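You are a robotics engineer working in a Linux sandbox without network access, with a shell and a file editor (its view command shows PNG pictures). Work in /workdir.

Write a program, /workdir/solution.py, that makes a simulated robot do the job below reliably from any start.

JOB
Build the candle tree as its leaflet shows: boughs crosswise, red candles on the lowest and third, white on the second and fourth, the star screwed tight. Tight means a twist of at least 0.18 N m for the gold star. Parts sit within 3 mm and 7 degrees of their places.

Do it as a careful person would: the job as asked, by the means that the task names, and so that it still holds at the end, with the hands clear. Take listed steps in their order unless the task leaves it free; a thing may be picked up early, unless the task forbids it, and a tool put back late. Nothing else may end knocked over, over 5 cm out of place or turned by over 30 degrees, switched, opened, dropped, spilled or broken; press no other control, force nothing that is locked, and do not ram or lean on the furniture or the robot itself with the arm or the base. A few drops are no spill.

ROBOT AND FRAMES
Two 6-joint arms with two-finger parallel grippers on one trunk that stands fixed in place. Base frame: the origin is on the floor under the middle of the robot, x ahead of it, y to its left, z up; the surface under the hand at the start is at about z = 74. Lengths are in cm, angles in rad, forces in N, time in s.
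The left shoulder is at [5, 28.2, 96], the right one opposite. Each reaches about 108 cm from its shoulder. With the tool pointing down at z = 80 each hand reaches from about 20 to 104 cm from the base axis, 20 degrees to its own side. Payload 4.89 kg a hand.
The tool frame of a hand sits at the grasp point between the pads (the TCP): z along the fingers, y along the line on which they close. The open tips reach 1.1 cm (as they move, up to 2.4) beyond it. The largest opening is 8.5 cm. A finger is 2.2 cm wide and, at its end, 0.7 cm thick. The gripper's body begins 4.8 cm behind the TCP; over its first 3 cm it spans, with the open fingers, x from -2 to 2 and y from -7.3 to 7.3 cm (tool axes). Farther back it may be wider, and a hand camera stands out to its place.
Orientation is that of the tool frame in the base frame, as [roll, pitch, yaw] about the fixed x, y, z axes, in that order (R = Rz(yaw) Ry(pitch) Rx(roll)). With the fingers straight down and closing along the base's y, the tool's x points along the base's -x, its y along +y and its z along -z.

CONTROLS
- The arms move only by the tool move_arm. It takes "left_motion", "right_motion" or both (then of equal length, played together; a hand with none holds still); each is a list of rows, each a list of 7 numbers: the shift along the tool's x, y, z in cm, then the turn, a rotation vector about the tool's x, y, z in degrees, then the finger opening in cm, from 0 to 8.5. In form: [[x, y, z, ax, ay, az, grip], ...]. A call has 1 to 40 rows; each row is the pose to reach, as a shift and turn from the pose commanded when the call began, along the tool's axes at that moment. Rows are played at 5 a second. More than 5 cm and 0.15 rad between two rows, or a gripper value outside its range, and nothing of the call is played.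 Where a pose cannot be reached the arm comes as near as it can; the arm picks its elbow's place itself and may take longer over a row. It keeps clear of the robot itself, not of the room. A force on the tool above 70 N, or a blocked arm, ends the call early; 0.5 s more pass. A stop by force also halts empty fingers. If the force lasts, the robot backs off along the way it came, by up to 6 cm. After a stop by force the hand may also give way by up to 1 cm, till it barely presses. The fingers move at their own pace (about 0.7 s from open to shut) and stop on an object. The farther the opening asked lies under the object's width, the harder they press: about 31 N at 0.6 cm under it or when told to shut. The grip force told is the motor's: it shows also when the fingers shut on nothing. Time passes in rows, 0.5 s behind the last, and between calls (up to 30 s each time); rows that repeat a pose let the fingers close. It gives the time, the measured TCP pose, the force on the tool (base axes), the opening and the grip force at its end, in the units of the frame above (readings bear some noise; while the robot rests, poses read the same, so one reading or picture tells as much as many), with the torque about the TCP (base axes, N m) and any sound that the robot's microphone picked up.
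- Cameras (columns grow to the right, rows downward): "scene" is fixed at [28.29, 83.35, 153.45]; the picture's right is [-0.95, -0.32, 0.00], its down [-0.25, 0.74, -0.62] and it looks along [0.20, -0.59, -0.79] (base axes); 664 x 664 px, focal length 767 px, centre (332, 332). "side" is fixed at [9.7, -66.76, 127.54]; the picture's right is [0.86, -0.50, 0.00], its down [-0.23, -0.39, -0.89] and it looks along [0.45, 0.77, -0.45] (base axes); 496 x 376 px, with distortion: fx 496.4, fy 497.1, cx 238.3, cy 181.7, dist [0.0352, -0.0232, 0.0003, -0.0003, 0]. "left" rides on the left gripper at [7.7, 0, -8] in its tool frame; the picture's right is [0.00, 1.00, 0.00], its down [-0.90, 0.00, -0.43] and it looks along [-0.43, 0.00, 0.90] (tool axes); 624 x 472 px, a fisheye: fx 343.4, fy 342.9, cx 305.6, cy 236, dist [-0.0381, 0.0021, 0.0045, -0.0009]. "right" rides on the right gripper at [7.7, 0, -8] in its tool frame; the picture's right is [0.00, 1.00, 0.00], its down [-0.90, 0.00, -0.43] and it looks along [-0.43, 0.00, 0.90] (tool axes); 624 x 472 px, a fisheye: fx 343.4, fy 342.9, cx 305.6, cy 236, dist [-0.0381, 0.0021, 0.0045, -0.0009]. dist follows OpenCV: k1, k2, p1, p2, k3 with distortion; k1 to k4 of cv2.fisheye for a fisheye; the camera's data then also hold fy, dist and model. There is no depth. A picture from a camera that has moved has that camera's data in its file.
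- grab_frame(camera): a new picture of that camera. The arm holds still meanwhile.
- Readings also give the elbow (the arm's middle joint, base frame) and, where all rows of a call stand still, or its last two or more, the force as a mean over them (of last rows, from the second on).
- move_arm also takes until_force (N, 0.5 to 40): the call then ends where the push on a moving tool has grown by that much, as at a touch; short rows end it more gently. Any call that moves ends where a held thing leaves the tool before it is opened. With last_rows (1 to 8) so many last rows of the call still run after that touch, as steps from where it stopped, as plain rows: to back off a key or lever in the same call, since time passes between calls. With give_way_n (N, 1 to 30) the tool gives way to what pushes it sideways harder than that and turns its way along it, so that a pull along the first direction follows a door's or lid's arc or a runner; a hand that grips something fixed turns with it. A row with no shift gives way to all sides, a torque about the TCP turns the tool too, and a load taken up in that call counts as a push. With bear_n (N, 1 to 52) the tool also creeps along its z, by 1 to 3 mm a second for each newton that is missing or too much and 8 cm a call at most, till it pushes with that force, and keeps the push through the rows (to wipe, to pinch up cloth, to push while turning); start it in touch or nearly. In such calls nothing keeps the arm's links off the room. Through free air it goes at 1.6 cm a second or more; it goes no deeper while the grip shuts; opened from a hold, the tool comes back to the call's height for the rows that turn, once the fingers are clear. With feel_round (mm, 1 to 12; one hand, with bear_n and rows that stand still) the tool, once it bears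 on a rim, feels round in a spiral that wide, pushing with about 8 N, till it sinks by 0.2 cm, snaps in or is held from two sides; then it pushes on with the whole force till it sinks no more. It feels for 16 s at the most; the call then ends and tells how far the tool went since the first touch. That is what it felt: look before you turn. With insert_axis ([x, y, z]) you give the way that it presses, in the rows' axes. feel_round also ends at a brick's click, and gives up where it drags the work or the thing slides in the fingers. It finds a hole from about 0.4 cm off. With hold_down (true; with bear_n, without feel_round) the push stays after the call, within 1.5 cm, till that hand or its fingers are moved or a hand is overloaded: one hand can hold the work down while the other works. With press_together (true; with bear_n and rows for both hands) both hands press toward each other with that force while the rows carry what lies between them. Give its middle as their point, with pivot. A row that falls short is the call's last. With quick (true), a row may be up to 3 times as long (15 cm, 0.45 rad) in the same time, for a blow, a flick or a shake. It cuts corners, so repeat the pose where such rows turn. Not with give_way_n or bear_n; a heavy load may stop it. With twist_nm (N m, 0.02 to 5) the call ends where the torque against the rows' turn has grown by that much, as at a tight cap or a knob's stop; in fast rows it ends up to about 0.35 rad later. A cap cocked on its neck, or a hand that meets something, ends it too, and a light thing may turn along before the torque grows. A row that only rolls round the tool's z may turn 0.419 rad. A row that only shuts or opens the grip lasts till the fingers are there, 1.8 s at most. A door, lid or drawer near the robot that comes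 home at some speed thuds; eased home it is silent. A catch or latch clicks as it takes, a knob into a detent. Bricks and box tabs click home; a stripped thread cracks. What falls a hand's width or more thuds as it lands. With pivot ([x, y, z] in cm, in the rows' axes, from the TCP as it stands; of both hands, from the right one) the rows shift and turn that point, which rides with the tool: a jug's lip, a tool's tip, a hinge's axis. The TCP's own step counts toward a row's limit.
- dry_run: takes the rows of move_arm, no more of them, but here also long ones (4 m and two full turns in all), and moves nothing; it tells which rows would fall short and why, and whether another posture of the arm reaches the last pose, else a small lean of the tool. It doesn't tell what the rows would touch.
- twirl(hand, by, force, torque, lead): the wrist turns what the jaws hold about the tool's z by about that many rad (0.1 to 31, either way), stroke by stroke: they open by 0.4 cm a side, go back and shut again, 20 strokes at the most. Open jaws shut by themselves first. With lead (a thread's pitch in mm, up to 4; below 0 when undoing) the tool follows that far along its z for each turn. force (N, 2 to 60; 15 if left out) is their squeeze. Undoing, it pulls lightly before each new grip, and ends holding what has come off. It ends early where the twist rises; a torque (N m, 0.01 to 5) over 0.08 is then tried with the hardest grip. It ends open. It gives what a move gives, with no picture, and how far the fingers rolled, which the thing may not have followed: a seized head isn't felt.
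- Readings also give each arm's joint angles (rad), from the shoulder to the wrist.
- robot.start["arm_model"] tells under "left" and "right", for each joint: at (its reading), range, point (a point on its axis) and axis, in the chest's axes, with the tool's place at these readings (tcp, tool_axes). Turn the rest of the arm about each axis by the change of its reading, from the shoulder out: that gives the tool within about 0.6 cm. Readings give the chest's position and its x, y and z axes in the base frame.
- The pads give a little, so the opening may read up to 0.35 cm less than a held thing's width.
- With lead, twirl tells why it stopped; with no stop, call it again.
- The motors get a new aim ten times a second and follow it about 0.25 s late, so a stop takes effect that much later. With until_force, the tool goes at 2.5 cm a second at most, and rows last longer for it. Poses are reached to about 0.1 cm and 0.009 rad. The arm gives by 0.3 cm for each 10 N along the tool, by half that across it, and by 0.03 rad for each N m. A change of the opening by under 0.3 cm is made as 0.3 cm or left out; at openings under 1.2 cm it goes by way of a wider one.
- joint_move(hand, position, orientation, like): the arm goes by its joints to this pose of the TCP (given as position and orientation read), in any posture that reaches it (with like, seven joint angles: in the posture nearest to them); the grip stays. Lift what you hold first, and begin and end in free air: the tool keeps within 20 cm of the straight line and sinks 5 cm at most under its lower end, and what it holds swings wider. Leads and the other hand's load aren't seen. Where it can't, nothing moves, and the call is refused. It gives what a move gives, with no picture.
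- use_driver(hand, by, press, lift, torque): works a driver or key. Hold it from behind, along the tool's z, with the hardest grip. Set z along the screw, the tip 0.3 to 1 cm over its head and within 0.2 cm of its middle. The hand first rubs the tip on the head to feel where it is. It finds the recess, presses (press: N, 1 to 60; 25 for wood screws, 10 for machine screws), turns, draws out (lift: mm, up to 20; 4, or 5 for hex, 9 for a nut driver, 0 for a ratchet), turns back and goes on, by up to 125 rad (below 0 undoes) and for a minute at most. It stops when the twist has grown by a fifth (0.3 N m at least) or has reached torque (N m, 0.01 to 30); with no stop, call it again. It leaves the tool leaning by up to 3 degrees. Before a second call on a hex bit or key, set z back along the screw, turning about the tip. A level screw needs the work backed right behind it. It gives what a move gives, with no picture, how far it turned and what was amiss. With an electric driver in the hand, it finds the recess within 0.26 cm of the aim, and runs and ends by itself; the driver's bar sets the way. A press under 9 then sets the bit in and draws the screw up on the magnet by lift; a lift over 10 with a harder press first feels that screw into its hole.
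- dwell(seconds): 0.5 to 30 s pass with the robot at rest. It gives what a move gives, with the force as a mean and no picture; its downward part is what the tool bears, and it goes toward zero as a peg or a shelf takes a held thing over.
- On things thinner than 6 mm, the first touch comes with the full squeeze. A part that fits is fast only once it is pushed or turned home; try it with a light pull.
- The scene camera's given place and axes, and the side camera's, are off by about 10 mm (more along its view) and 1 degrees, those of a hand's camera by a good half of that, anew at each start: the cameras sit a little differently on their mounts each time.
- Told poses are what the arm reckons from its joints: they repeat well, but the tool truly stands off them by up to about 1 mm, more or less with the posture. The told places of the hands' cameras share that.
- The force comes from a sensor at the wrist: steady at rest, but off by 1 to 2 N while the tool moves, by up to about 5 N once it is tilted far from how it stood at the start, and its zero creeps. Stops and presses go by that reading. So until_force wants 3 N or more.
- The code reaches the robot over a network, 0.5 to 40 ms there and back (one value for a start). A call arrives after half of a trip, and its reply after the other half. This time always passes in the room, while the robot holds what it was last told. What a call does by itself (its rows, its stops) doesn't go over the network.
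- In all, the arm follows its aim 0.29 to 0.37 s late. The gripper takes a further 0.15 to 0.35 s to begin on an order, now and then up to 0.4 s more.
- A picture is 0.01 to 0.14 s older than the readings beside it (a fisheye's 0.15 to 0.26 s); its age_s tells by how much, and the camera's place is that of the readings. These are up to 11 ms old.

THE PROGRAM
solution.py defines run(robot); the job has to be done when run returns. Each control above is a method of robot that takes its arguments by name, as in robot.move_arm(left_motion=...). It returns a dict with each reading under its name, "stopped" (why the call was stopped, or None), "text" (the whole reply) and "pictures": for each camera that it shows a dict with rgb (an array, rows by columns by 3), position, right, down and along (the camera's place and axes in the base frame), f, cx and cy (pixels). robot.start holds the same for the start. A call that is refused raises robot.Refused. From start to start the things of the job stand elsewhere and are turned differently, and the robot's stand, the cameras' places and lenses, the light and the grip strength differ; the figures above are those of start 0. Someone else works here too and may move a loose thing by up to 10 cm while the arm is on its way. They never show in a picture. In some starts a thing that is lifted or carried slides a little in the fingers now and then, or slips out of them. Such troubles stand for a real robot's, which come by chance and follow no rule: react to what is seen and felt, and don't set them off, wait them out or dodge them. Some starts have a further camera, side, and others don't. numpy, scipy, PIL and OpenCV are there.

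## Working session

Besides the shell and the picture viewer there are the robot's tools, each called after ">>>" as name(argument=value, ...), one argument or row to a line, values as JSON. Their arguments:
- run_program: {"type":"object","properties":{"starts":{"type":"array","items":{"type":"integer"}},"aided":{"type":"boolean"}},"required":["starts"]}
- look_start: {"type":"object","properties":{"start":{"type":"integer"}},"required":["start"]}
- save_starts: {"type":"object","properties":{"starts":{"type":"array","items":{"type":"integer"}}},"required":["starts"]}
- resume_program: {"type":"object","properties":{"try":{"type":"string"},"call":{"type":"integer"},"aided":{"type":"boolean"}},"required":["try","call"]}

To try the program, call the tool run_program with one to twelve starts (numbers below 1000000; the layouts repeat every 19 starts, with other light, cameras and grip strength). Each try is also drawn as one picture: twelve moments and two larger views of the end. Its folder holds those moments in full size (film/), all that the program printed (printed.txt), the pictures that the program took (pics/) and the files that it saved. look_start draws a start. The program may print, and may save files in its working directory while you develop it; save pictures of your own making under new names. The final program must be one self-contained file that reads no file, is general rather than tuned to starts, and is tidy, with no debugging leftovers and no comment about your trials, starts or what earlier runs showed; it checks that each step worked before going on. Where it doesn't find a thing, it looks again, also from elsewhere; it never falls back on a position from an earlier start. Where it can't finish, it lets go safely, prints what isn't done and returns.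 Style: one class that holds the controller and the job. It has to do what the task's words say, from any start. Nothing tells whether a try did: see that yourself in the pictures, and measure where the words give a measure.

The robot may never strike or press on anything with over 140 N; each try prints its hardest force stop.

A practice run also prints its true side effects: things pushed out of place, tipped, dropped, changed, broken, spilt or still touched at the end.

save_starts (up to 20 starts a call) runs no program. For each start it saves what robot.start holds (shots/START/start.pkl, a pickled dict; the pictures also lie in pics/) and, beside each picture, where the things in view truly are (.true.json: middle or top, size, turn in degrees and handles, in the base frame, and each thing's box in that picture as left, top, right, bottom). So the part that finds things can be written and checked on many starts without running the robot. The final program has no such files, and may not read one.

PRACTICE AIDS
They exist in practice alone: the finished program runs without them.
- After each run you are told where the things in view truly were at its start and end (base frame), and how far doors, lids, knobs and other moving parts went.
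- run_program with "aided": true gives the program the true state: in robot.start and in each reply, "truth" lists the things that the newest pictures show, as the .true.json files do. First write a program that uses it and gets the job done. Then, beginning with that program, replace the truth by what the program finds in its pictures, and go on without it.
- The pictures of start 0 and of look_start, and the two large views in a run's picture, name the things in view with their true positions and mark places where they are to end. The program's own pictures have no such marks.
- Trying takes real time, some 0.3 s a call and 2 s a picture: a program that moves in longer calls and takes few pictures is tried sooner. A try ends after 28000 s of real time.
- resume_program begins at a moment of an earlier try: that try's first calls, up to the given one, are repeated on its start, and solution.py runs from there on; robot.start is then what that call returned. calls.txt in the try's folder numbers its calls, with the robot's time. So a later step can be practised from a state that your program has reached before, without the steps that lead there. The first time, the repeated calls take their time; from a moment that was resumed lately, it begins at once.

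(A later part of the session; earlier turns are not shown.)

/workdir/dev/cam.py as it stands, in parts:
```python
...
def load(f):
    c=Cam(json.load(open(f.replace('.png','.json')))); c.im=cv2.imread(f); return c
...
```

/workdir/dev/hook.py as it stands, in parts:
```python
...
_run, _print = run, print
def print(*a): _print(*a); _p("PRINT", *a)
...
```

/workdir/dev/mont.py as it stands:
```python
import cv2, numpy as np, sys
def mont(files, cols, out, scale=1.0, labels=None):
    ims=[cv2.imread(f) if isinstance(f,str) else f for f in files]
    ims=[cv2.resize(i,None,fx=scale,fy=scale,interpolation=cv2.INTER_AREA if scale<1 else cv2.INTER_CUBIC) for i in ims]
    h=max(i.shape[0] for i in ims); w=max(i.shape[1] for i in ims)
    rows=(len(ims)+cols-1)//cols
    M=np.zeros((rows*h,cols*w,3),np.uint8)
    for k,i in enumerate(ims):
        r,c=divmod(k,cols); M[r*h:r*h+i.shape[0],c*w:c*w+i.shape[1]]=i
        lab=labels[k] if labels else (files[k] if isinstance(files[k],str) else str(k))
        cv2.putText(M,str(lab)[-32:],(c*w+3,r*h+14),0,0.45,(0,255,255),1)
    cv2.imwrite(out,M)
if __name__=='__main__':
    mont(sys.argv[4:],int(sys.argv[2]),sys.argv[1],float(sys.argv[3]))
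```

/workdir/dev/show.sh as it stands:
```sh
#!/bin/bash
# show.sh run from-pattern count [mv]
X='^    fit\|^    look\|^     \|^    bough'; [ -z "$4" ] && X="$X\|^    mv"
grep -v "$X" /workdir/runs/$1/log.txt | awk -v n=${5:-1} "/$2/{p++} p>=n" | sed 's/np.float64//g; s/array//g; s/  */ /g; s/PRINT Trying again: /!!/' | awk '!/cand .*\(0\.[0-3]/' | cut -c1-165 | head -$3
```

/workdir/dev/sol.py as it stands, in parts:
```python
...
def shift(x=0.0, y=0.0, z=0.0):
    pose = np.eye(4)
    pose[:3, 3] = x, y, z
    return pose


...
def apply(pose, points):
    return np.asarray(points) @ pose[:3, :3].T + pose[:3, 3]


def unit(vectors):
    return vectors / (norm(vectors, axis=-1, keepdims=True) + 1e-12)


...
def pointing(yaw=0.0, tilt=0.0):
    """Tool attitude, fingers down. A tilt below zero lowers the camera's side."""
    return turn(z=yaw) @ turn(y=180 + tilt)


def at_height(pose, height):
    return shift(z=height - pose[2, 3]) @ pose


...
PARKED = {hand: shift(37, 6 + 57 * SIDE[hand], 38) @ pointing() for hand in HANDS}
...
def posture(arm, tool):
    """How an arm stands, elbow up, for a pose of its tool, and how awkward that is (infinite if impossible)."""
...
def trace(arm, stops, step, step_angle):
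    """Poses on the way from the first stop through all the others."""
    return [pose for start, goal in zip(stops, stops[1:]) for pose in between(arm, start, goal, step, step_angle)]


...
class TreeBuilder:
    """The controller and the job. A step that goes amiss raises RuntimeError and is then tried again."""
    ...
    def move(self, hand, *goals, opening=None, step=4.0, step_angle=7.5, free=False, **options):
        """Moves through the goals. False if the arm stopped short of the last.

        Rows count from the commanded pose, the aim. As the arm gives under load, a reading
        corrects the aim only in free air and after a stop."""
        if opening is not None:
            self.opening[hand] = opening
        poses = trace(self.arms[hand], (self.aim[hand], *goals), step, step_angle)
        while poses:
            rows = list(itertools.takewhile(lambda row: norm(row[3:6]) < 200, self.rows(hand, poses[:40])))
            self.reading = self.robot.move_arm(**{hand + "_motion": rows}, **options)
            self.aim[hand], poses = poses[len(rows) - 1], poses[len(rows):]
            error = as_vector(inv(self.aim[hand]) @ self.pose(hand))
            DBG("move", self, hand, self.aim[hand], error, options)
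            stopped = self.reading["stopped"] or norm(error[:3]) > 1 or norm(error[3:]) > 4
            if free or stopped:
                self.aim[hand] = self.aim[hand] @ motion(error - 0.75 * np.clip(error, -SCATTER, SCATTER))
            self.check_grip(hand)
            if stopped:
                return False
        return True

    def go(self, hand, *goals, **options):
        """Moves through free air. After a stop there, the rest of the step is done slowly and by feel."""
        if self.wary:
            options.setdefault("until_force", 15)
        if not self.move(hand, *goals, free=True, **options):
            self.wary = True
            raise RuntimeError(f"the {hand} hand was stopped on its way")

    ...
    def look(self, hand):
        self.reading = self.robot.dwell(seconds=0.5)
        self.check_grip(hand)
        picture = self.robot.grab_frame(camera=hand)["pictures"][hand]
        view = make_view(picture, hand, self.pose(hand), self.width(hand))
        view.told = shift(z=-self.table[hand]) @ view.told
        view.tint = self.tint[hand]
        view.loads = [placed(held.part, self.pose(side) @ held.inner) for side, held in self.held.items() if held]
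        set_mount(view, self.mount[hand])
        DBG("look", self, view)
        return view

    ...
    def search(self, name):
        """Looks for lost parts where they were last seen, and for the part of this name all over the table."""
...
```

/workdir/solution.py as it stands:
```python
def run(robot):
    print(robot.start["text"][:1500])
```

>>> resume_program(
  try="027_start34",
  call=202,
)

```text
start 34: the program ran to its end; ended at 352 s after 0 calls; force stops 0; side effects: tr candle2b is still touched; picture: runs/029_start34/film.png
truly, at the start (base frame, cm): red tree stand middle [34.8, 34.9, 85.5], turned 155.0 degrees; longest green bough middle [41.8, 53.6, 74.6], turned -1.0 degrees; red candle middle [48.1, 12.1, 77.3], turned 54.0 degrees; red candle middle [49.2, 5.8, 77.3], turned 54.0 degrees; wooden bead middle [31.8, -12.3, 75.2], turned -121.0 degrees; long green bough middle [44.1, 67.2, 74.6], turned -4.0 degrees; white candle middle [42.9, 4.8, 77.3], turned 54.0 degrees; white candle middle [43.9, -1.5, 77.3], turned 54.0 degrees; wooden bead middle [44.2, -8.2, 75.2], turned -81.0 degrees; middle green bough middle [46.3, 47.0, 74.6], turned 0.0 degrees; red candle middle [40.3, 1.1, 77.3], turned 54.0 degrees; red candle middle [51.8, 9.5, 77.3], turned 54.0 degrees; wooden bead middle [39.3, -11.9, 75.2], turned 0.0 degrees; short green bough middle [41.9, 59.8, 74.6], turned -1.0 degrees; white candle middle [45.5, 8.5, 77.3], turned 54.0 degrees; white candle middle [46.5, 2.2, 77.3], turned 54.0 degrees
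truly, at the end (base frame, cm): red tree stand middle [34.8, 34.9, 85.5], turned 155.0 degrees; longest green bough middle [34.8, 34.8, 77.8], turned 65.0 degrees; red candle middle [39.7, 45.2, 80.2], turned 25.0 degrees; red candle middle [49.2, 5.8, 77.3], turned 54.0 degrees; wooden bead middle [31.8, -12.3, 75.2], turned -121.0 degrees; long green bough middle [44.1, 67.2, 74.6], turned -4.0 degrees; white candle middle [42.9, 4.8, 77.3], turned 54.0 degrees; white candle middle [43.9, -1.5, 77.3], turned 54.0 degrees; wooden bead middle [44.2, -8.2, 75.2], turned -81.0 degrees; middle green bough middle [61.9, 52.0, 74.6], turned 45.0 degrees; red candle middle [40.3, 1.1, 77.3], turned 54.0 degrees; red candle middle [28.2, 25.2, 85.1], turned -172.0 degrees; wooden bead middle [39.3, -11.9, 75.2], turned 0.0 degrees; short green bough middle [41.9, 59.8, 74.6], turned -1.0 degrees; white candle middle [45.5, 8.5, 77.3], turned 54.0 degrees; white candle middle [46.5, 2.2, 77.3], turned 54.0 degrees
clock: 351.9
left_position: [37.1, 63.02, 111.94]
left_orientation: [-3.14, -0.005, 3.138]
left_ft_force: [-0.5, 0.4, -0.3]
left_ft_torque: [-0.06, -0.08, 0.01]
left_width: 2.44
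left_finger_force: 0.1
left_joint angles: [-0.958, -0.337, 0.0, 1.906, 1.564, 1.573, -0.962]
left_elbow: [-1.5, 30.1, 136.09]
right_position: [28.22, 25.22, 87.8]
right_orientation: [-3.14, -0.002, -0.537]
right_ft_force: [0.3, -0.3, -0.2]
right_ft_torque: [0.06, 0.04, 0.0]
right_width: 1.29
right_finger_force: 25.4
right_joint angles: [1.063, 0.627, 0.0, 1.435, 2.063, 1.573, -1.543]
right_elbow: [17.5, -19.89, 130.4]
right hand out of reach, approached as far as the arm can: row 21 (row 21: the arm would meet the other arm; short by 1.1 cm and 0.087 rad)
right joints allow a turn about the tool's z of: [0.0, 0.0]
chest position: [0.01, 0.0, 96.01]
chest axes: [[1.0, 0.0, 0.0], [0.0, 1.0, 0.0], [0.0, 0.0, 1.0]]
```

>>> resume_program(
  try="027_start34",
  call=224,
)

```text
start 34: the program ran to its end; ended at 396 s after 0 calls; force stops 0; side effects: tr candle2b is still touched; picture: runs/030_start34/film.png
truly, at the start (base frame, cm): red tree stand middle [34.8, 34.9, 85.5], turned 155.0 degrees; longest green bough middle [41.8, 53.6, 74.6], turned -1.0 degrees; red candle middle [48.1, 12.1, 77.3], turned 54.0 degrees; red candle middle [49.2, 5.8, 77.3], turned 54.0 degrees; wooden bead middle [31.8, -12.3, 75.2], turned -121.0 degrees; long green bough middle [44.1, 67.2, 74.6], turned -4.0 degrees; white candle middle [42.9, 4.8, 77.3], turned 54.0 degrees; white candle middle [43.9, -1.5, 77.3], turned 54.0 degrees; wooden bead middle [44.2, -8.2, 75.2], turned -81.0 degrees; middle green bough middle [46.3, 47.0, 74.6], turned 0.0 degrees; red candle middle [40.3, 1.1, 77.3], turned 54.0 degrees; red candle middle [51.8, 9.5, 77.3], turned 54.0 degrees; wooden bead middle [39.3, -11.9, 75.2], turned 0.0 degrees; short green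 bough middle [41.9, 59.8, 74.6], turned -1.0 degrees; white candle middle [45.5, 8.5, 77.3], turned 54.0 degrees; white candle middle [46.5, 2.2, 77.3], turned 54.0 degrees
truly, at the end (base frame, cm): red tree stand middle [34.8, 34.9, 85.5], turned 155.0 degrees; longest green bough middle [34.8, 34.8, 77.8], turned 65.0 degrees; red candle middle [39.7, 45.2, 80.2], turned 25.0 degrees; red candle middle [49.2, 5.8, 77.3], turned 54.0 degrees; wooden bead middle [31.8, -12.3, 75.2], turned -121.0 degrees; long green bough middle [44.1, 67.2, 74.6], turned -4.0 degrees; white candle middle [42.9, 4.8, 77.3], turned 54.0 degrees; white candle middle [43.9, -1.5, 77.3], turned 54.0 degrees; wooden bead middle [44.2, -8.2, 75.2], turned -81.0 degrees; middle green bough middle [61.9, 52.0, 74.6], turned 45.0 degrees; red candle middle [40.3, 1.1, 77.3], turned 54.0 degrees; red candle middle [28.3, 25.0, 84.7], turned -46.0 degrees; wooden bead middle [39.3, -11.9, 75.2], turned 0.0 degrees; short green bough middle [41.9, 59.8, 74.6], turned -1.0 degrees; white candle middle [45.5, 8.5, 77.3], turned 54.0 degrees; white candle middle [46.5, 2.2, 77.3], turned 54.0 degrees
clock: 395.7
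left_position: [37.1, 63.02, 111.94]
left_orientation: [-3.14, -0.005, 3.138]
left_ft_force: [-0.4, 0.6, -0.3]
left_ft_torque: [-0.09, -0.07, -0.01]
left_width: 2.44
left_finger_force: 0.1
left_joint angles: [-0.958, -0.337, 0.0, 1.906, 1.564, 1.573, -0.962]
left_elbow: [-1.5, 30.1, 136.09]
right_position: [28.27, 25.09, 87.42]
right_orientation: [3.138, -0.002, -0.97]
right_ft_force: [-0.2, -0.4, -0.1]
right_ft_torque: [0.07, -0.03, 0.0]
right_width: 1.29
right_finger_force: 25.4
right_joint angles: [1.059, 0.63, 0.0, 1.438, 2.065, 1.571, -1.112]
right_elbow: [17.6, -19.79, 130.3]
right hand out of reach, approached as far as the arm can: row 20 (row 20: the arm would meet the other arm; short by 0.9 cm and 0.14 rad)
right joints allow a turn about the tool's z of: [0.873, 0.0]
chest position: [0.01, 0.0, 96.01]
chest axes: [[1.0, 0.0, 0.0], [0.0, 1.0, 0.0], [0.0, 0.0, 1.0]]
```

```bash
cd /workdir && cat dev/resume.py && cat dev/build.py && cat dev/ALL && cd dev && python - <<'EOF'
import pickle, numpy as np, glob
np.set_printoptions(precision=2, suppress=True, linewidth=200)
for s in (0, 15):
    try: st = pickle.load(open(f'/workdir/shots/{s}/start.pkl','rb'))
    except Exception as e: print(e); continue
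    for h in ('left','right'):
        m = st['arm_model'][h]
        print(s, h, np.array(m['at'])); print(np.c_[m['point'], m['axis']]); print(m['tcp'])
EOF
```

```text
"""usage: resume.py snapfile [extra.py...]  -> solution.py that goes on from that snapshot"""
import sys,zlib,base64,os
blob=base64.b64encode(zlib.compress(open(sys.argv[1],'rb').read(),9)).decode()
open('/workdir/dev/_r.py','w').write('''
import zlib, base64
_S = pickle.loads(zlib.decompress(base64.b64decode("%s")))
def _prepare(self):
    pool = [self.stand] + self.loose; _S.pop('setbacks', 0); _S.pop('arms', 0)
    for k, v in _S.items():
        if isinstance(v, list):
            parts = []
            for name, pose, seen, host, seat in v:
                p = pool.pop([q.name for q in pool].index(name)); p.pose, p.last_seen, p.host, p.seat = pose, seen, host, seat; parts.append(p)
            setattr(self, k, parts)
        elif isinstance(v, np.ndarray): setattr(self, k, v.astype(getattr(self, k).dtype))
        elif v is not None: setattr(self, k, v)
    for p in self.tree + self.loose: p.host = p.host and [q for q in self.tree if q.name == p.host][0]
    _L.done = list(self.tree[1:]); _L.job = self
    if "_tamper" in globals(): _tamper(self)
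    return True
TreeBuilder.prepare = _prepare
_add = TreeBuilder.add
TreeBuilder.add = lambda self, *a: _L.done.pop(0) if _L.done else _add(self, *a)
''' % blob)
os.system('cd /workdir && python dev/build.py dev dev/_r.py '+' '.join(sys.argv[2:]))
import glob,sys,re
src='\n\n\n'.join(open(f).read().strip('\n') for f in sorted(glob.glob('/workdir/src/*.py')))+'\n'
open('/workdir/dev/sol.py','w').write(src+'\n\ndef DBG(*a): pass\n')
mode=sys.argv[1] if len(sys.argv)>1 else ''
if mode=='dev': open('/workdir/solution.py','w').write(src+open('/workdir/dev/hook.py').read()+''.join(open(f).read() for f in sys.argv[2:]))
if mode=='final': open('/workdir/solution.py','w').write(''.join(l for l in src.splitlines(True) if not l.strip().startswith('DBG(')))
011_start0 012_start1 015_start2 015_start3 017_start4 016_start5 019_start6 019_start7 019_start8 016_start9 019_start10 017_start11 019_start12 019_start13 023_start33 017_start15 017_start16 023_start17 023_start37
0 left [0.07 0.37 0.   1.5  1.87 1.57 0.07]
[[ 6.   42.    0.    0.    0.   -1.  ]
 [ 5.02 28.23  0.    0.07  1.    0.  ]
 [ 5.02 28.23  0.    0.    0.    0.  ]
 [21.4  40.2  39.58  0.07  1.    0.  ]
 [58.77 37.52 28.06 -0.07 -1.    0.  ]
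 [57.86 24.86 28.06  1.   -0.07 -0.  ]
 [67.83 24.14 18.06  0.    0.    1.  ]]
[67.83, 24.14, 3.85]
0 right [-0.02 -0.18  0.    1.85  1.67  1.57 -0.02]
[[  6.   -42.     0.     0.     0.     1.  ]
 [  6.25 -28.2    0.     0.02   1.     0.  ]
 [  6.25 -28.2    0.     0.     0.     0.  ]
 [ -1.44 -41.17  41.84   0.02   1.     0.  ]
 [ 37.55 -41.87  37.8   -0.02  -1.     0.  ]
 [ 37.77 -29.17  37.8   -1.     0.02   0.  ]
 [ 47.77 -29.34  27.8   -0.     0.    -1.  ]]
[47.76, -29.33, 13.59]
15 left [0.02 0.19 0.   1.72 1.9  1.57 0.02]
[[ 6.   42.    0.    0.    0.   -1.  ]
 [ 5.72 28.2   0.    0.02  1.    0.  ]
 [ 5.72 28.2   0.    0.    0.    0.  ]
 [13.82 41.14 41.77  0.02  1.    0.  ]
 [50.85 40.38 28.94 -0.02 -1.    0.  ]
 [50.6  27.69 28.94  1.   -0.02 -0.  ]
 [60.58 27.48 18.93  0.   -0.    1.  ]]
[60.57, 27.49, 4.73]
15 right [0.33 0.17 0.   1.5  1.67 1.57 0.33]
[[  6.   -42.     0.     0.     0.     1.  ]
 [  1.57 -28.93   0.    -0.32   0.95   0.  ]
 [  1.57 -28.93   0.     0.     0.     0.  ]
 [ 12.51 -39.05  41.9   -0.32   0.95   0.  ]
 [ 49.47 -26.53  38.2    0.32  -0.95   0.  ]
 [ 45.4  -14.5   38.2   -0.95  -0.32  -0.  ]
 [ 54.87 -11.28  28.21   0.     0.    -1.  ]]
[54.88, -11.26, 14.01]
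```

View /workdir/runs/029_start34/film.png

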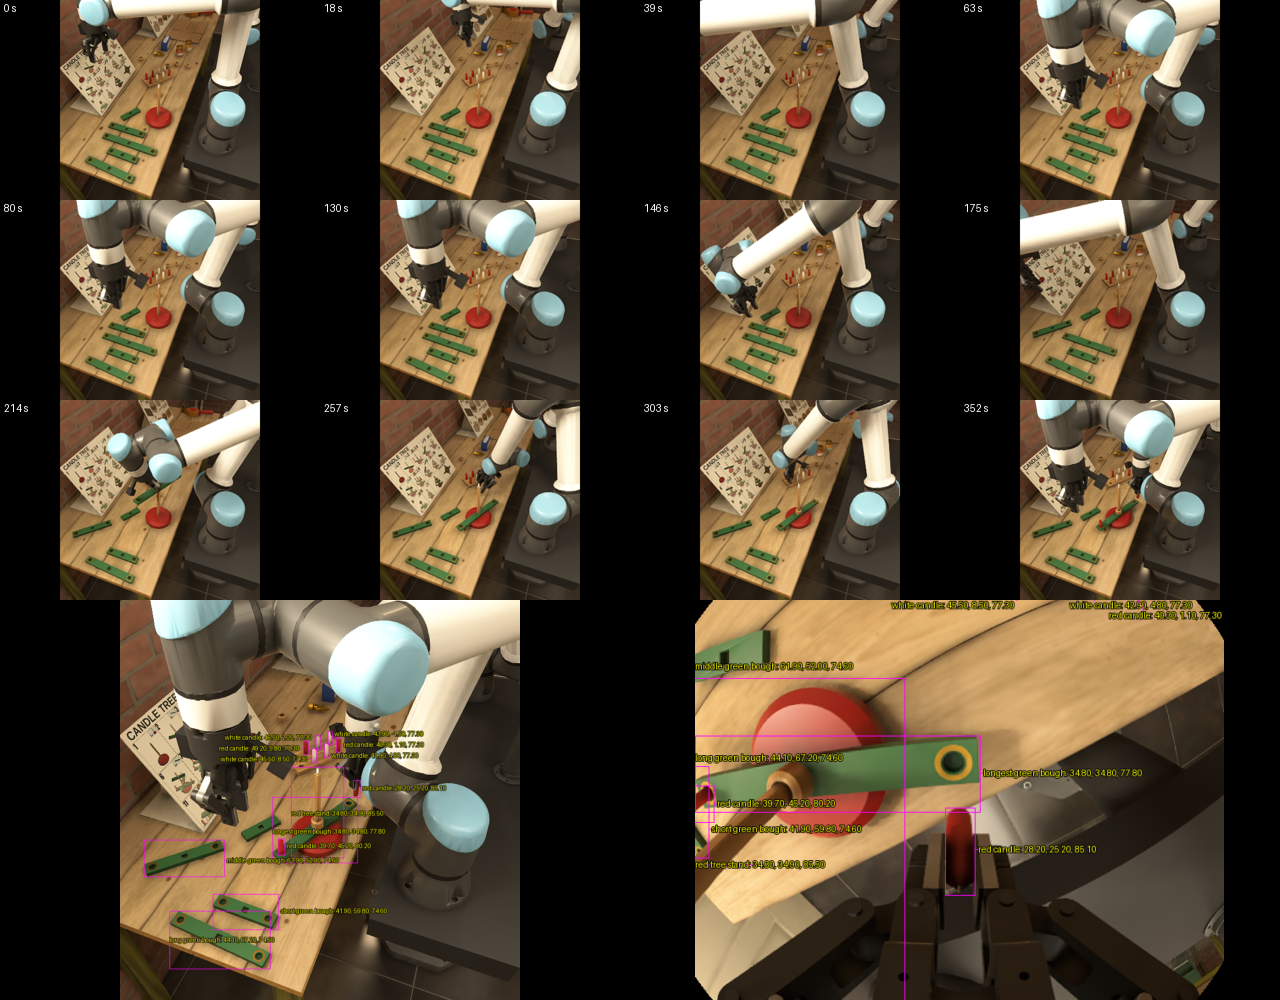

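```bash
cd /workdir && cat > dev/x_probe2.py <<'EOF'

def run(robot):
    job = TreeBuilder(robot); job.opening["right"] = 0
    hand = "right"; arm = job.arms[hand]
    job.go(hand, at_height(job.aim[hand], 30))
    rng = np.random.default_rng(1); out = []
    while len(out) < 700:
        z, yaw, tilt = rng.uniform(6, 42), rng.uniform(-180, 180), rng.choice([0, 0, -22, 22, -30, -38])
        target = np.array([17, 34]) + rng.uniform(-5, 5, 2); a = np.radians(rng.uniform(-75, 10))
        line = [shift(*(target + d * np.array([np.cos(a), np.sin(a)])), z) @ pointing(yaw, tilt) for d in np.arange(42, 3, -1.25)]
        if posture(arm, line[0]).strain == np.inf: continue
        lead = trace(arm, [job.aim[hand], at_height(line[0], 30), line[0]], 30, 60)[:-1]
        rows = job.rows(hand, lead + line)
        if len(rows) > 40: continue
        try: text = robot.dry_run(right_motion=rows)["text"]
        except robot.Refused as e: text = "REFUSED " + str(e)
        out.append((line, len(lead), text, z, yaw, tilt))
    pickle.dump((out, {k: v for k, v in robot.start.items() if k != "pictures"}), open("probe.pkl", "wb"))
    for o in out[:3]: _print(o[1], o[2][:500])
EOF
python dev/build.py dev dev/x_probe2.py
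```

```text
(no output)
```

>>> resume_program(
  try="027_start34",
  call=201,
)

```text
start 34: the program ran to its end; ended at 376 s after 701 calls; force stops 0; side effects: tr candle2b is still touched; picture: runs/031_start34/film.png
truly, at the start (base frame, cm): red tree stand middle [34.8, 34.9, 85.5], turned 155.0 degrees; longest green bough middle [41.8, 53.6, 74.6], turned -1.0 degrees; red candle middle [48.1, 12.1, 77.3], turned 54.0 degrees; red candle middle [49.2, 5.8, 77.3], turned 54.0 degrees; wooden bead middle [31.8, -12.3, 75.2], turned -121.0 degrees; long green bough middle [44.1, 67.2, 74.6], turned -4.0 degrees; white candle middle [42.9, 4.8, 77.3], turned 54.0 degrees; white candle middle [43.9, -1.5, 77.3], turned 54.0 degrees; wooden bead middle [44.2, -8.2, 75.2], turned -81.0 degrees; middle green bough middle [46.3, 47.0, 74.6], turned 0.0 degrees; red candle middle [40.3, 1.1, 77.3], turned 54.0 degrees; red candle middle [51.8, 9.5, 77.3], turned 54.0 degrees; wooden bead middle [39.3, -11.9, 75.2], turned 0.0 degrees; short green bough middle [41.9, 59.8, 74.6], turned -1.0 degrees; white candle middle [45.5, 8.5, 77.3], turned 54.0 degrees; white candle middle [46.5, 2.2, 77.3], turned 54.0 degrees
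truly, at the end (base frame, cm): red tree stand middle [34.8, 34.9, 85.5], turned 155.0 degrees; longest green bough middle [34.8, 34.8, 77.8], turned 65.0 degrees; red candle middle [39.7, 45.2, 80.2], turned 25.0 degrees; red candle middle [49.2, 5.8, 77.3], turned 54.0 degrees; wooden bead middle [31.8, -12.3, 75.2], turned -121.0 degrees; long green bough middle [44.1, 67.2, 74.6], turned -4.0 degrees; white candle middle [42.9, 4.8, 77.3], turned 54.0 degrees; white candle middle [43.9, -1.5, 77.3], turned 54.0 degrees; wooden bead middle [44.2, -8.2, 75.2], turned -81.0 degrees; middle green bough middle [61.9, 52.0, 74.6], turned 45.0 degrees; red candle middle [40.3, 1.1, 77.3], turned 54.0 degrees; red candle middle [51.9, 9.5, 101.3], turned 55.0 degrees; wooden bead middle [39.3, -11.9, 75.2], turned 0.0 degrees; short green bough middle [41.9, 59.8, 74.6], turned -1.0 degrees; white candle middle [45.5, 8.5, 77.3], turned 54.0 degrees; white candle middle [46.5, 2.2, 77.3], turned 54.0 degrees
3 right hand would fall short: row 33, 34, 35 (row 33: the arm would meet the other arm; short by 0.9 cm and 0.0 rad; no clear posture reaches the last pose from here)
2 right hand would fall short: row 18, 19, 20, 21, 22, 23, 24, 25, 26, 27, 28, 29, 30, 31, 32, 33, 34 (row 18: the arm would meet the other arm; short by 0.9 cm and 0.0 rad; no clear posture reaches the last pose from here)
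3 right hand would fall short: row 22, 23, 24, 25, 26, 27, 28, 29, 30, 31, 32, 33, 34, 35 (row 22: the arm would meet the other arm; short by 1.0 cm and 0.0 rad; no clear posture reaches the last pose from here)
```

```bash
cd /workdir && python dev/build.py final && cd dev && cat > pr2.py <<'EOF'
from sol import *
import pickle, re, collections
np.set_printoptions(precision=2, suppress=True, linewidth=200)
out, start = pickle.load(open('/workdir/runs/031_start34/probe.pkl','rb'))
job = TreeBuilder(Record(start=start, Refused=Exception)); arm = job.arms['right']; L = job.arms['left']
why = collections.Counter(); data = []
for line, lead, text, z, yaw, tilt in out:
    m = re.search(r"\(row (\d+): ([^;]*);", text)
    why[m.group(2) if m else text[:30]] += 1
    if m and 'other arm' in m.group(2):
        k = int(m.group(1)) - 1 - lead
        if k > 0: data.append((line, k, z, yaw, tilt))
print(why, len(data))
if __name__ == '__main__':
    res = []
    for line, k, z, yaw, tilt in data:
        mine = next((i for i, t in enumerate(line) if posture(arm, t).strain == np.inf), len(line))
        res.append((z, yaw, tilt, (mine - k) * 1.25, *line[k][:2, 3]))
    res = np.array(res)
    for z0 in range(6, 42, 6):
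        s = res[(res[:, 0] >= z0) & (res[:, 0] < z0 + 6)]
        print(z0, len(s), np.percentile(s[:, 3], [0, 5, 25, 50, 75, 95, 100]))
    print(res[np.argsort(-res[:, 3])[:8]])
    print(posture(L, PARKED['left']).upper_arm, L.base)
EOF
python pr2.py
```

```text
Counter({'the arm would meet the other arm': 641, 'joint 6 at its end (1 is at the shoulder)': 29, 'joint 3 at its end (1 is at the shoulder)': 19, 'every row is in reach': 6, "the arm would meet the robot's body": 5}) 641
6 120 [-6.25 -2.5  -1.25 -1.25  0.    3.75  6.25]
12 109 [-15.    -3.75  -2.5   -1.25  -1.25   2.     2.5 ]
18 121 [-7.5  -5.   -2.5  -1.25 -1.25  0.    1.25]
24 97 [-7.5  -5.   -3.75 -2.5   0.    1.25  2.5 ]
30 109 [-8.75 -5.75 -2.5   0.    1.25  2.5   3.75]
36 85 [-10.    -5.    -3.75  -1.25   1.25   2.5    3.75]
[[   9.21  169.48  -30.      6.25   23.92   28.92]
 [   8.36  167.21  -30.      5.     24.26   32.6 ]
 [  37.25   -9.21  -38.      3.75   35.28    9.28]
 [  35.74 -157.74    0.      3.75   29.06   28.76]
 [  10.14  163.04  -30.      3.75   24.34   30.79]
 [   6.75  161.71  -30.      3.75   23.01   30.4 ]
 [  31.89  150.28   22.      3.75   30.69    9.87]
 [   7.73  161.18  -38.      3.75   19.58   28.04]]
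[[17.33 34.11 22.01]
 [ 9.17 22.42 62.05]] [ 6.01 42.   22.01]
```

```bash
cd /workdir/dev && cat > pr3.py <<'EOF'
from pr2 import *
from scipy.optimize import minimize
ua = posture(L, PARKED['left']).upper_arm; side = unit(ua[0] - L.base)
arm.neighbour = np.full((1, 3), 1e3)
links = [np.array([posture(arm, t).links for t in line]) for line, *_ in data]
def run(ext, hs, rl, rh, ext2=0):
    nb = np.vstack([np.linspace(*ua, 12), ua[0] + hs * side, ua[1] + ext2 * side])
    res = []
    for (line, k, z, yaw, tilt), lk in zip(data, links):
        a = cdist(lk.reshape(-1, 3), nb).min(1).reshape(len(line), -1).min(1) - rl
        pts = np.array([apply(t, ext) for t in line])
        b = cdist(pts.reshape(-1, 3), nb).min(1).reshape(len(line), -1).min(1) - rh
        d = np.minimum(a, b)
        res.append((z, yaw, tilt, (d[k] + d[k - 1]) / 2, a[k], b[k], *line[k][:2, 3]))
    return np.array(res)
for hs in (0, 2, 3, 4):
  for ext in (EXTREMES, np.vstack([EXTREMES, (0, 0, -10), (0, 0, -14)]), np.vstack([EXTREMES, (-3, 0, -10), (0, 0, -14)])):
    r = run(ext, hs, 13, 11); print(hs, len(ext), np.percentile(r[:, 3], [0, 5, 25, 50, 75, 95, 99, 100]))
r = run(np.vstack([EXTREMES, (-3, 0, -10), (0, 0, -14)]), 2, 13, 11)
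print(r[np.argsort(-r[:, 3])[:14]])
for name, s in (('links', r[r[:, 4] < r[:, 5]]), ('hand', r[r[:, 4] >= r[:, 5]])): print(name, len(s), np.percentile(s[:, 3], [0, 5, 25, 50, 75, 95, 99, 100]))
EOF
python pr3.py
```

```text
Counter({'the arm would meet the other arm': 641, 'joint 6 at its end (1 is at the shoulder)': 29, 'joint 3 at its end (1 is at the shoulder)': 19, 'every row is in reach': 6, "the arm would meet the robot's body": 5}) 641
0 4 [-5.49 -4.09 -1.98 -1.02 -0.08  2.07  2.8   3.67]
0 6 [-5.49 -4.09 -1.98 -1.02 -0.08  2.07  2.74  3.67]
0 6 [-5.49 -4.09 -2.02 -1.03 -0.24  1.67  2.4   3.67]
2 4 [-5.49 -4.15 -2.73 -1.63 -0.38  1.9   2.42  3.67]
2 6 [-5.49 -4.15 -2.73 -1.63 -0.38  1.86  2.4   3.67]
2 6 [-5.49 -4.15 -2.73 -1.76 -0.74  1.67  2.4   3.67]
3 4 [-5.49 -4.41 -3.12 -1.98 -0.67  1.86  2.4   3.67]
3 6 [-5.49 -4.41 -3.12 -1.98 -0.67  1.82  2.4   3.67]
3 6 [-5.49 -4.41 -3.13 -2.19 -1.05  1.67  2.4   3.67]
4 4 [-6.15 -4.79 -3.54 -2.4  -0.8   1.82  2.4   3.67]
4 6 [-6.15 -4.79 -3.54 -2.4  -0.87  1.82  2.4   3.67]
4 6 [-6.15 -4.79 -3.65 -2.66 -1.28  1.67  2.4   3.67]
[[  37.25   -9.21  -38.      3.67    3.06    8.39   35.28    9.28]
 [  31.89  150.28   22.      3.41    2.87    8.39   30.69    9.87]
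 [  32.71    5.41  -22.      2.8     2.17    3.61   32.44   17.21]
 [  31.59  179.92   22.      2.77    2.15    6.29   28.04   11.9 ]
 [  34.09    8.37  -38.      2.77    2.15    7.23   34.52   14.72]
 [  39.73  -47.84  -30.      2.42    1.84    5.65   27.26    2.54]
 [  30.01  127.46   22.      2.41    1.83    7.32   28.05    8.71]
 [  29.54  157.62   22.      2.38    1.83    7.45   29.35   10.81]
 [  41.63  -22.86  -38.      2.36    1.85    6.51   42.62   22.47]
 [  35.74 -157.74    0.      2.34    1.89    2.54   29.06   28.76]
 [  32.85  157.45   22.      2.32    1.83    6.3    32.33   14.55]
 [  33.39 -170.47   22.      2.3     1.7     5.24   33.58   20.98]
 [  35.5   159.48   22.      2.25    1.71    7.77   38.13   27.94]
 [  30.8   153.47   22.      2.23    1.68    6.9    30.57   11.89]]
links 185 [-4.76 -4.03 -2.7  -1.52  1.22  2.34  2.89  3.67]
hand 456 [-5.49 -4.24 -2.75 -1.85 -1.04  0.25  1.47  2.07]
```

```bash
cd /workdir/dev && python - <<'EOF'
s=open('pr3.py').read()
s=s[:s.index('for hs in')].replace("ua[1] + ext2 * side]","posture(L, PARKED['left']).links]")
s+='''
E2 = np.vstack([EXTREMES, (-3, 0, -10), (0, 0, -14)]); E3 = np.vstack([EXTREMES, (-4, 0, -10), (0, 0, -15)])
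for hs in (0, 2):
  for ext in (EXTREMES, E2, E3):
    r = run(ext, hs, 13, 11); print(hs, len(ext), np.percentile(r[:, 3], [0, 5, 25, 50, 75, 95, 99, 100]))
r = run(E3, 2, 13, 11)
print(r[np.argsort(-r[:, 3])[:10]])
for name, s in (('links', r[r[:, 4] < r[:, 5]]), ('hand', r[r[:, 4] >= r[:, 5]])):
  for z0 in (6, 18, 30):
    q = s[(s[:,0] > z0) & (s[:,0] < z0 + 12)]
    if len(q): print(name, z0, len(q), np.percentile(q[:, 3], [0, 5, 25, 50, 75, 95, 99, 100]))
'''
open('pr3.py','w').write(s)
EOF
python pr3.py
```

```text
Counter({'the arm would meet the other arm': 641, 'joint 6 at its end (1 is at the shoulder)': 29, 'joint 3 at its end (1 is at the shoulder)': 19, 'every row is in reach': 6, "the arm would meet the robot's body": 5}) 641
0 4 [-5.49 -4.09 -1.98 -1.02 -0.08  2.07  2.8   3.67]
0 6 [-5.49 -4.09 -2.02 -1.03 -0.24  1.67  2.4   3.67]
0 6 [-5.49 -4.09 -2.11 -1.1  -0.46  1.66  2.4   3.67]
2 4 [-5.49 -4.15 -2.73 -1.63 -0.38  1.9   2.42  3.67]
2 6 [-5.49 -4.15 -2.73 -1.76 -0.74  1.67  2.4   3.67]
2 6 [-5.49 -4.15 -2.78 -1.9  -0.96  1.66  2.4   3.67]
[[ 37.25  -9.21 -38.     3.67   3.06   8.39  35.28   9.28]
 [ 31.89 150.28  22.     3.41   2.87   7.56  30.69   9.87]
 [ 32.71   5.41 -22.     2.8    2.17   3.61  32.44  17.21]
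 [ 31.59 179.92  22.     2.77   2.15   6.29  28.04  11.9 ]
 [ 34.09   8.37 -38.     2.77   2.15   7.23  34.52  14.72]
 [ 39.73 -47.84 -30.     2.42   1.84   5.65  27.26   2.54]
 [ 30.01 127.46  22.     2.41   1.83   6.45  28.05   8.71]
 [ 29.54 157.62  22.     2.38   1.83   6.77  29.35  10.81]
 [ 41.63 -22.86 -38.     2.36   1.85   6.51  42.62  22.47]
 [ 32.85 157.45  22.     2.32   1.83   5.42  32.33  14.55]]
links 6 67 [-4.76 -3.38 -2.76 -1.97 -1.57 -0.95 -0.15 -0.12]
links 18 51 [-4.75 -4.47 -3.53 -2.73 -1.68  0.73  2.2   2.38]
links 30 59 [-1.85 -0.36  0.92  1.64  2.04  2.77  3.52  3.67]
hand 6 162 [-4.24 -3.27 -2.83 -2.39 -1.84 -0.82 -0.34  0.11]
hand 18 167 [-4.92 -4.05 -2.59 -1.85 -1.17 -0.5   0.11  0.57]
hand 30 135 [-5.49 -4.75 -3.1  -1.34 -0.38  0.86  1.98  2.09]
```

```bash
cd /workdir/dev && python - <<'EOF'
s=open('pr3.py').read()
s=s[:s.index('E2 =')].replace("posture(L, PARKED['left']).links]","ua[1] + ext2 * side]")
s+='''
E3 = np.vstack([EXTREMES, (-4, 0, -10), (0, 0, -15)])
for hs, e2 in ((2, 2), (2, 4), (2, 5), (2, 6), (3, 3)):
    r = run(E3, hs, 13, 11, e2); print(hs, e2, np.percentile(r[:, 3], [0, 5, 25, 50, 75, 95, 99, 100]))
r = run(E3, 2, 13, 11, 4)
print(r[np.argsort(-r[:, 3])[:10]])
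'''
open('pr3.py','w').write(s)
EOF
python pr3.py
```

```text
Counter({'the arm would meet the other arm': 641, 'joint 6 at its end (1 is at the shoulder)': 29, 'joint 3 at its end (1 is at the shoulder)': 19, 'every row is in reach': 6, "the arm would meet the robot's body": 5}) 641
2 2 [-5.49 -4.15 -2.78 -1.9  -1.01  0.8   2.3   3.29]
2 4 [-5.49 -4.15 -2.82 -2.07 -1.29  0.17  1.54  2.02]
2 5 [-5.49 -4.19 -2.98 -2.24 -1.46 -0.12  0.9   1.78]
2 6 [-5.49 -4.49 -3.11 -2.39 -1.52 -0.41  0.42  1.49]
3 3 [-5.49 -4.41 -3.29 -2.36 -1.29  0.37  1.99  2.42]
[[  29.33  -84.4   -30.      2.02    1.46    5.11   22.59    3.17]
 [  31.07  -44.61  -38.      1.95    1.32    7.95   29.4     2.92]
 [  29.54  157.62   22.      1.82    1.44    6.77   29.35   10.81]
 [  31.42 -157.99   22.      1.78    1.31    3.81   33.03   23.71]
 [  30.01  127.46   22.      1.74    1.31    6.45   28.05    8.71]
 [  36.27  -65.14  -38.      1.68    1.49    3.7    33.81   23.44]
 [  31.89  150.28   22.      1.56    1.16    7.56   30.69    9.87]
 [  30.15  -41.12  -38.      1.49    0.92    8.68   23.2     2.03]
 [  30.8   153.47   22.      1.35    0.97    6.1    30.57   11.89]
 [  30.83    0.13  -30.      1.33    0.9     5.97   27.51   11.26]]
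```

```bash
cd /workdir && ls runs/027_start31/pics | grep png | tr '\n' ' ' | cut -c1-1500; echo; awk '{printf "%s:%s:%s ", $1, $2, $4} END {print ""}' runs/027_start31/calls.txt | sed 's/move_arm/m/g; s/dwell/d/g; s/grab_frame/G/g; s/dry_run/DRY/g' | tr ' ' '\n' | grep -v ":d$" | sed -n '55,150p' | tr '\n' ' '; sed -n 1,40p dev/common.py
```

```text
000_left.png 000_right.png 000_scene.png 000_side.png 007_left.png 011_left.png 014_left.png 018_left.png 022_left.png 025_left.png 029_left.png 032_left.png 036_left.png 039_left.png 043_left.png 046_left.png 051_right.png 055_right.png 058_right.png 062_right.png 066_right.png 069_right.png 073_right.png 076_right.png 080_right.png 083_right.png 087_right.png 092_left.png 096_left.png 099_left.png 102_left.png 109_left.png 114_left.png 122_left.png 126_left.png 129_left.png 132_left.png 136_left.png 139_left.png 147_right.png 151_right.png 160_left.png 163_left.png 166_left.png 169_left.png 173_left.png 176_left.png 179_left.png 186_right.png 191_right.png 206_left.png 210_left.png 218_left.png 231_left.png 236_left.png 241_left.png 248_left.png 261_left.png 267_right.png 271_right.png 279_right.png 282_right.png 286_right.png 290_right.png 295_right.png 300_right.png 307_right.png 310_right.png 315_right.png 319_right.png 324_left.png 328_left.png 336_left.png 348_left.png 353_right.png 357_right.png 365_right.png 377_right.png 382_right.png 386_right.png 393_right.png 396_right.png 401_right.png 405_right.png 410_left.png 414_left.png 422_left.png 425_left.png 429_left.png 433_left.png 438_left.png 442_left.png 450_left.png 461_left.png 467_right.png 471_right.png 478_right.png 490_right.png 495_right.png 499_right.png 506_right.png 509_right.png 513_right.png 518_right.png 523_right.png 527_right.png 534_right.png 537_right.png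 541_right.png 545_right.png 551_left.png 55

80:132.6:G 81:133.4:m 83:134.5:G 84:135.4:m 86:136.5:G 87:140.4:DRY 88:140.6:DRY 89:141.5:m 90:145.8:m 92:146.9:G 93:148.1:m 94:151.4:m 96:152.4:G 97:155.1:m 98:156.7:m 99:158.4:m 100:159.6:m 101:163.4:m 103:164.5:G 104:166.3:m 106:167.3:G 107:169.8:m 109:170.9:G 110:173.5:m 112:174.6:G 113:176.3:m 115:177.4:G 116:178.9:m 118:180.0:G 119:187.0:DRY 120:191.3:m 121:191.3:DRY 122:196.9:m 124:197.9:G 125:199.1:m 126:202.2:m 128:203.3:G 129:205.9:m 130:207.6:m 131:209.3:m 132:215.1:m 133:218.6:m 135:219.7:G 136:221.2:m 138:222.3:G 139:224.1:m 141:225.1:G 142:226.7:m 144:227.7:G 145:229.5:m 147:230.6:G 148:232.3:m 150:233.4:G 151:234.9:m 153:236.0:G 154:246.2:DRY 155:250.8:m 156:250.8:DRY 157:256.0:m 159:257.1:G 160:258.2:m 161:261.3:m 163:262.4:G 164:265.3:m 165:267.0:m 166:269.3:m 167:271.8:m 168:274.3:m 169:277.0:m 170:278.5:m 171:280.2:m 172:289.2:m 173:289.2:DRY 174:294.5:m 176:295.6:G 177:296.8:m 178:299.9:m 180:301.0:G 181:303.9:m 182:305.4:m 183:307.7:m 184:307.8:DRY 185:313.5:m 187:314.6:G 188:316.6:m 189:319.6:m 190:320.9:m 191:322.8:m 192:325.9:m 193:329.2:m 194:331.5:m 195:334.1:m 196:335.6:m 197:337.3:m 199:338.4:G 200:339.4:DRY import sys,os,pickle,time,json; sys.path.insert(0,'/workdir/dev')
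os.system('cd /workdir && python dev/build.py')
from sol import *
from mont import mont
np.set_printoptions(precision=2,suppress=True,linewidth=200)
def tool_of(read,h):
    T=shift(*read[h+'_position']); T[:3,:3]=Rotation.from_euler('xyz',read[h+'_orientation']).as_matrix(); return T
def old_mount(m):
    return motion(np.r_[m[:3],-np.degrees(m[3:6])])
def load_log(folder,mounts=None):
    V=[]
    for l in pickle.load(open(folder+'/log.pkl','rb')):
        h=l['hand']
        if h not in HANDS: continue
        v=make_view(l['pic'],h,tool_of(l['read'],h),l['read'][h+'_width']); v.told=shift(z=-74)@v.told; v.tool=shift(z=-74)@v.tool; v.truth=l['read'].get('truth'); v.tag=l['tag']; v.read=l['read']
        set_mount(v,old_mount(mounts[h]) if mounts else np.eye(4)); V.append(v)
    return V
def survey(s):
    C=pickle.load(open('/workdir/dev/cal008.pkl','rb'))
    return load_log(f'/workdir/runs/008_start{s}',{h:C[s,h] for h in HANDS})
def bgr(v): return v.rgb[...,::-1].copy()
def prep(V):
    for h in HANDS:
        W=[v for v in V if v.hand==h]
        if W:
            t=table_tint(W[:12])
            for v in W: v.tint=t; v.maps={}
    return V
def draw(v,part,pose,others=(),floor=-1,size=None,im=None,col=(255,0,255),out=400):
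    P,N,C=visible_edges(v,placed(part,pose),list(others),floor)
    if len(P)==0: return np.zeros((out,out,3),np.uint8)
    px=project(v,apply(pose,P)); c=(px.min(0)+px.max(0))/2; size=size or max(np.ptp(px,axis=0).max()*1.15+16,60)
    k=out/size; M=np.array([[k,0,out/2-k*c[0]],[0,k,out/2-k*c[1]]])
    im=cv2.warpAffine(bgr(v),M,(out,out),flags=cv2.INTER_CUBIC)
    for p in px@M[:,:2].T+M[:,2]: cv2.circle(im,tuple(np.round(p*8).astype(int).tolist()),8,col,-1,cv2.LINE_AA,3)
    return im
def part_named(n):
    return make_stand() if n=='stand' else make_bead() if n=='bead' else make_star() if n=='star' else make_candle(n.split()[0]) if 'candle' in n else make_bough(int(n.split()[0]),n.split()[0]!='10')
part_named=functools.lru_cache(None)(part_named)
def load_dbg(folder):
```

```bash
cd /workdir && python - <<'EOF'
import cv2, numpy as np
d='runs/027_start31/pics/'
ims=[cv2.resize(cv2.imread(d+n+'.png'),(416,315)) for n in ('092_left','096_left','102_left','122_left','126_left','129_left')]
cv2.imwrite('dev/m.png',np.vstack([np.hstack(ims[:3]),np.hstack(ims[3:])]))
EOF
bash dev/show.sh 028_start31 "^aside" 14 mv
```

```text
aside 14 cm bough [77. 43. 0.6] 3.79
 mv l t144 [58.66 12.61 28.1 ] e [-0.01 -0.02 -0.08 0.1 0.06 -0.03] F [-0.2, 0.2, 0.3] w 0.00 
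 mv l t149 [64.44 34.03 12.86] e [-0.03 -0.09 0.03 0.12 0.04 0.21] F [-0.8, 0.5, 1.0] w 3.81 
locate 14 cm bough 0.96 0.99 0.96
 mv l t151 [64.38 28.08 12.87] e [ 0.02 -0.02 -0.02 0.12 -0.09 0.17] F [-0.7, 1.2, 1.4] w 3.81 
 mv l t154 [64.38 28.08 6.87] e [ 0.01 -0.04 -0.02 0.12 0.03 0.15] F [-0.5, 0.6, 0.4] w 3.81 
locate 14 cm bough 0.96 1.00 0.97
 mv l t158 [64.38 28.08 2.87] e [ 0.03 -0.04 -0.02 0.12 0.02 0.11] F [-0.3, 1.1, 1.0] w 3.81 
 mv l t160 [64.38 28.08 2.87] e [ 0.03 -0.04 -0.02 0.12 0.02 0.11] F [-0.9, 0.6, 2.2] w 3.05 
closed 14 cm bough (([-0.02, -0.02, 0. ]), -91.0, 0) [-0.9 0.6 2.2] 36.50
 mv l t162 [64.38 28.08 6.17] e [ 0.02 -0.04 -0.02 0.12 0.02 0.11] F [-0.4, 0.4, 0.2] w 3.05 
 mv l t166 [76.72 43.28 6.87] e [-0.04 0.02 -0.04 0.29 -0.31 -0.1 ] F [0.2, 0.5, -0.1] w 3.05 
 mv l t168 [76.72 43.3 3.5 ] e [-0.05 0.06 0.01 0.22 -0.17 -0.08] F [0.0, 0.6, 0.6] w 3.05 
 mv l t171 [76.72 43.3 2.7 ] e [ 0.03 -0.03 -0.22 0.22 -0.06 -0.1 ] F [-0.1, 0.9, 0.8] w 3.05 stopped in row 9 (left hand): the force 
```

View /workdir/dev/m.png

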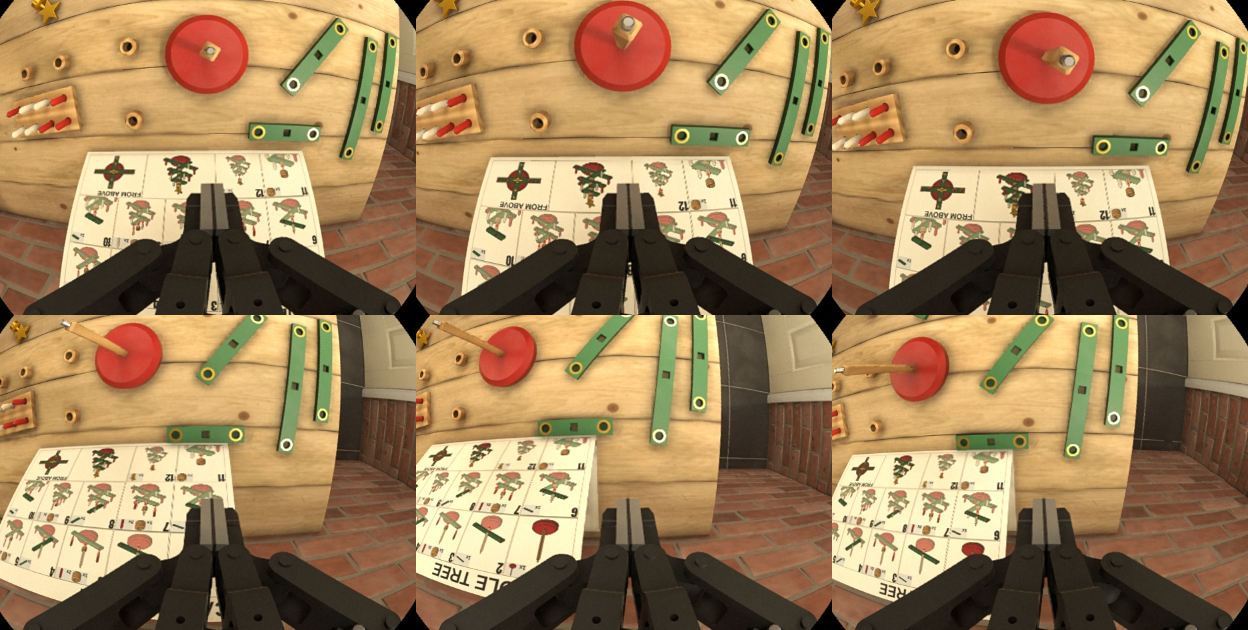

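```bash
cd /workdir && python - <<'EOF'
import cv2, numpy as np
d='runs/027_start31/pics/'
ims=[cv2.resize(cv2.imread(d+n+'.png'),(416,315)) for n in ('109_left','114_left','122_left','147_right','151_right','160_left')]
cv2.imwrite('dev/m.png',np.vstack([np.hstack(ims[:3]),np.hstack(ims[3:])]))
EOF
cat > solution.py <<'EOF'
def run(robot):
    s = robot.start
    print({k: s[k] for k in s if k.startswith("left") and "joint" not in k})
    robot.dwell(seconds=0.5); robot.grab_frame(camera="left")
EOF
```

```text
(no output)
```

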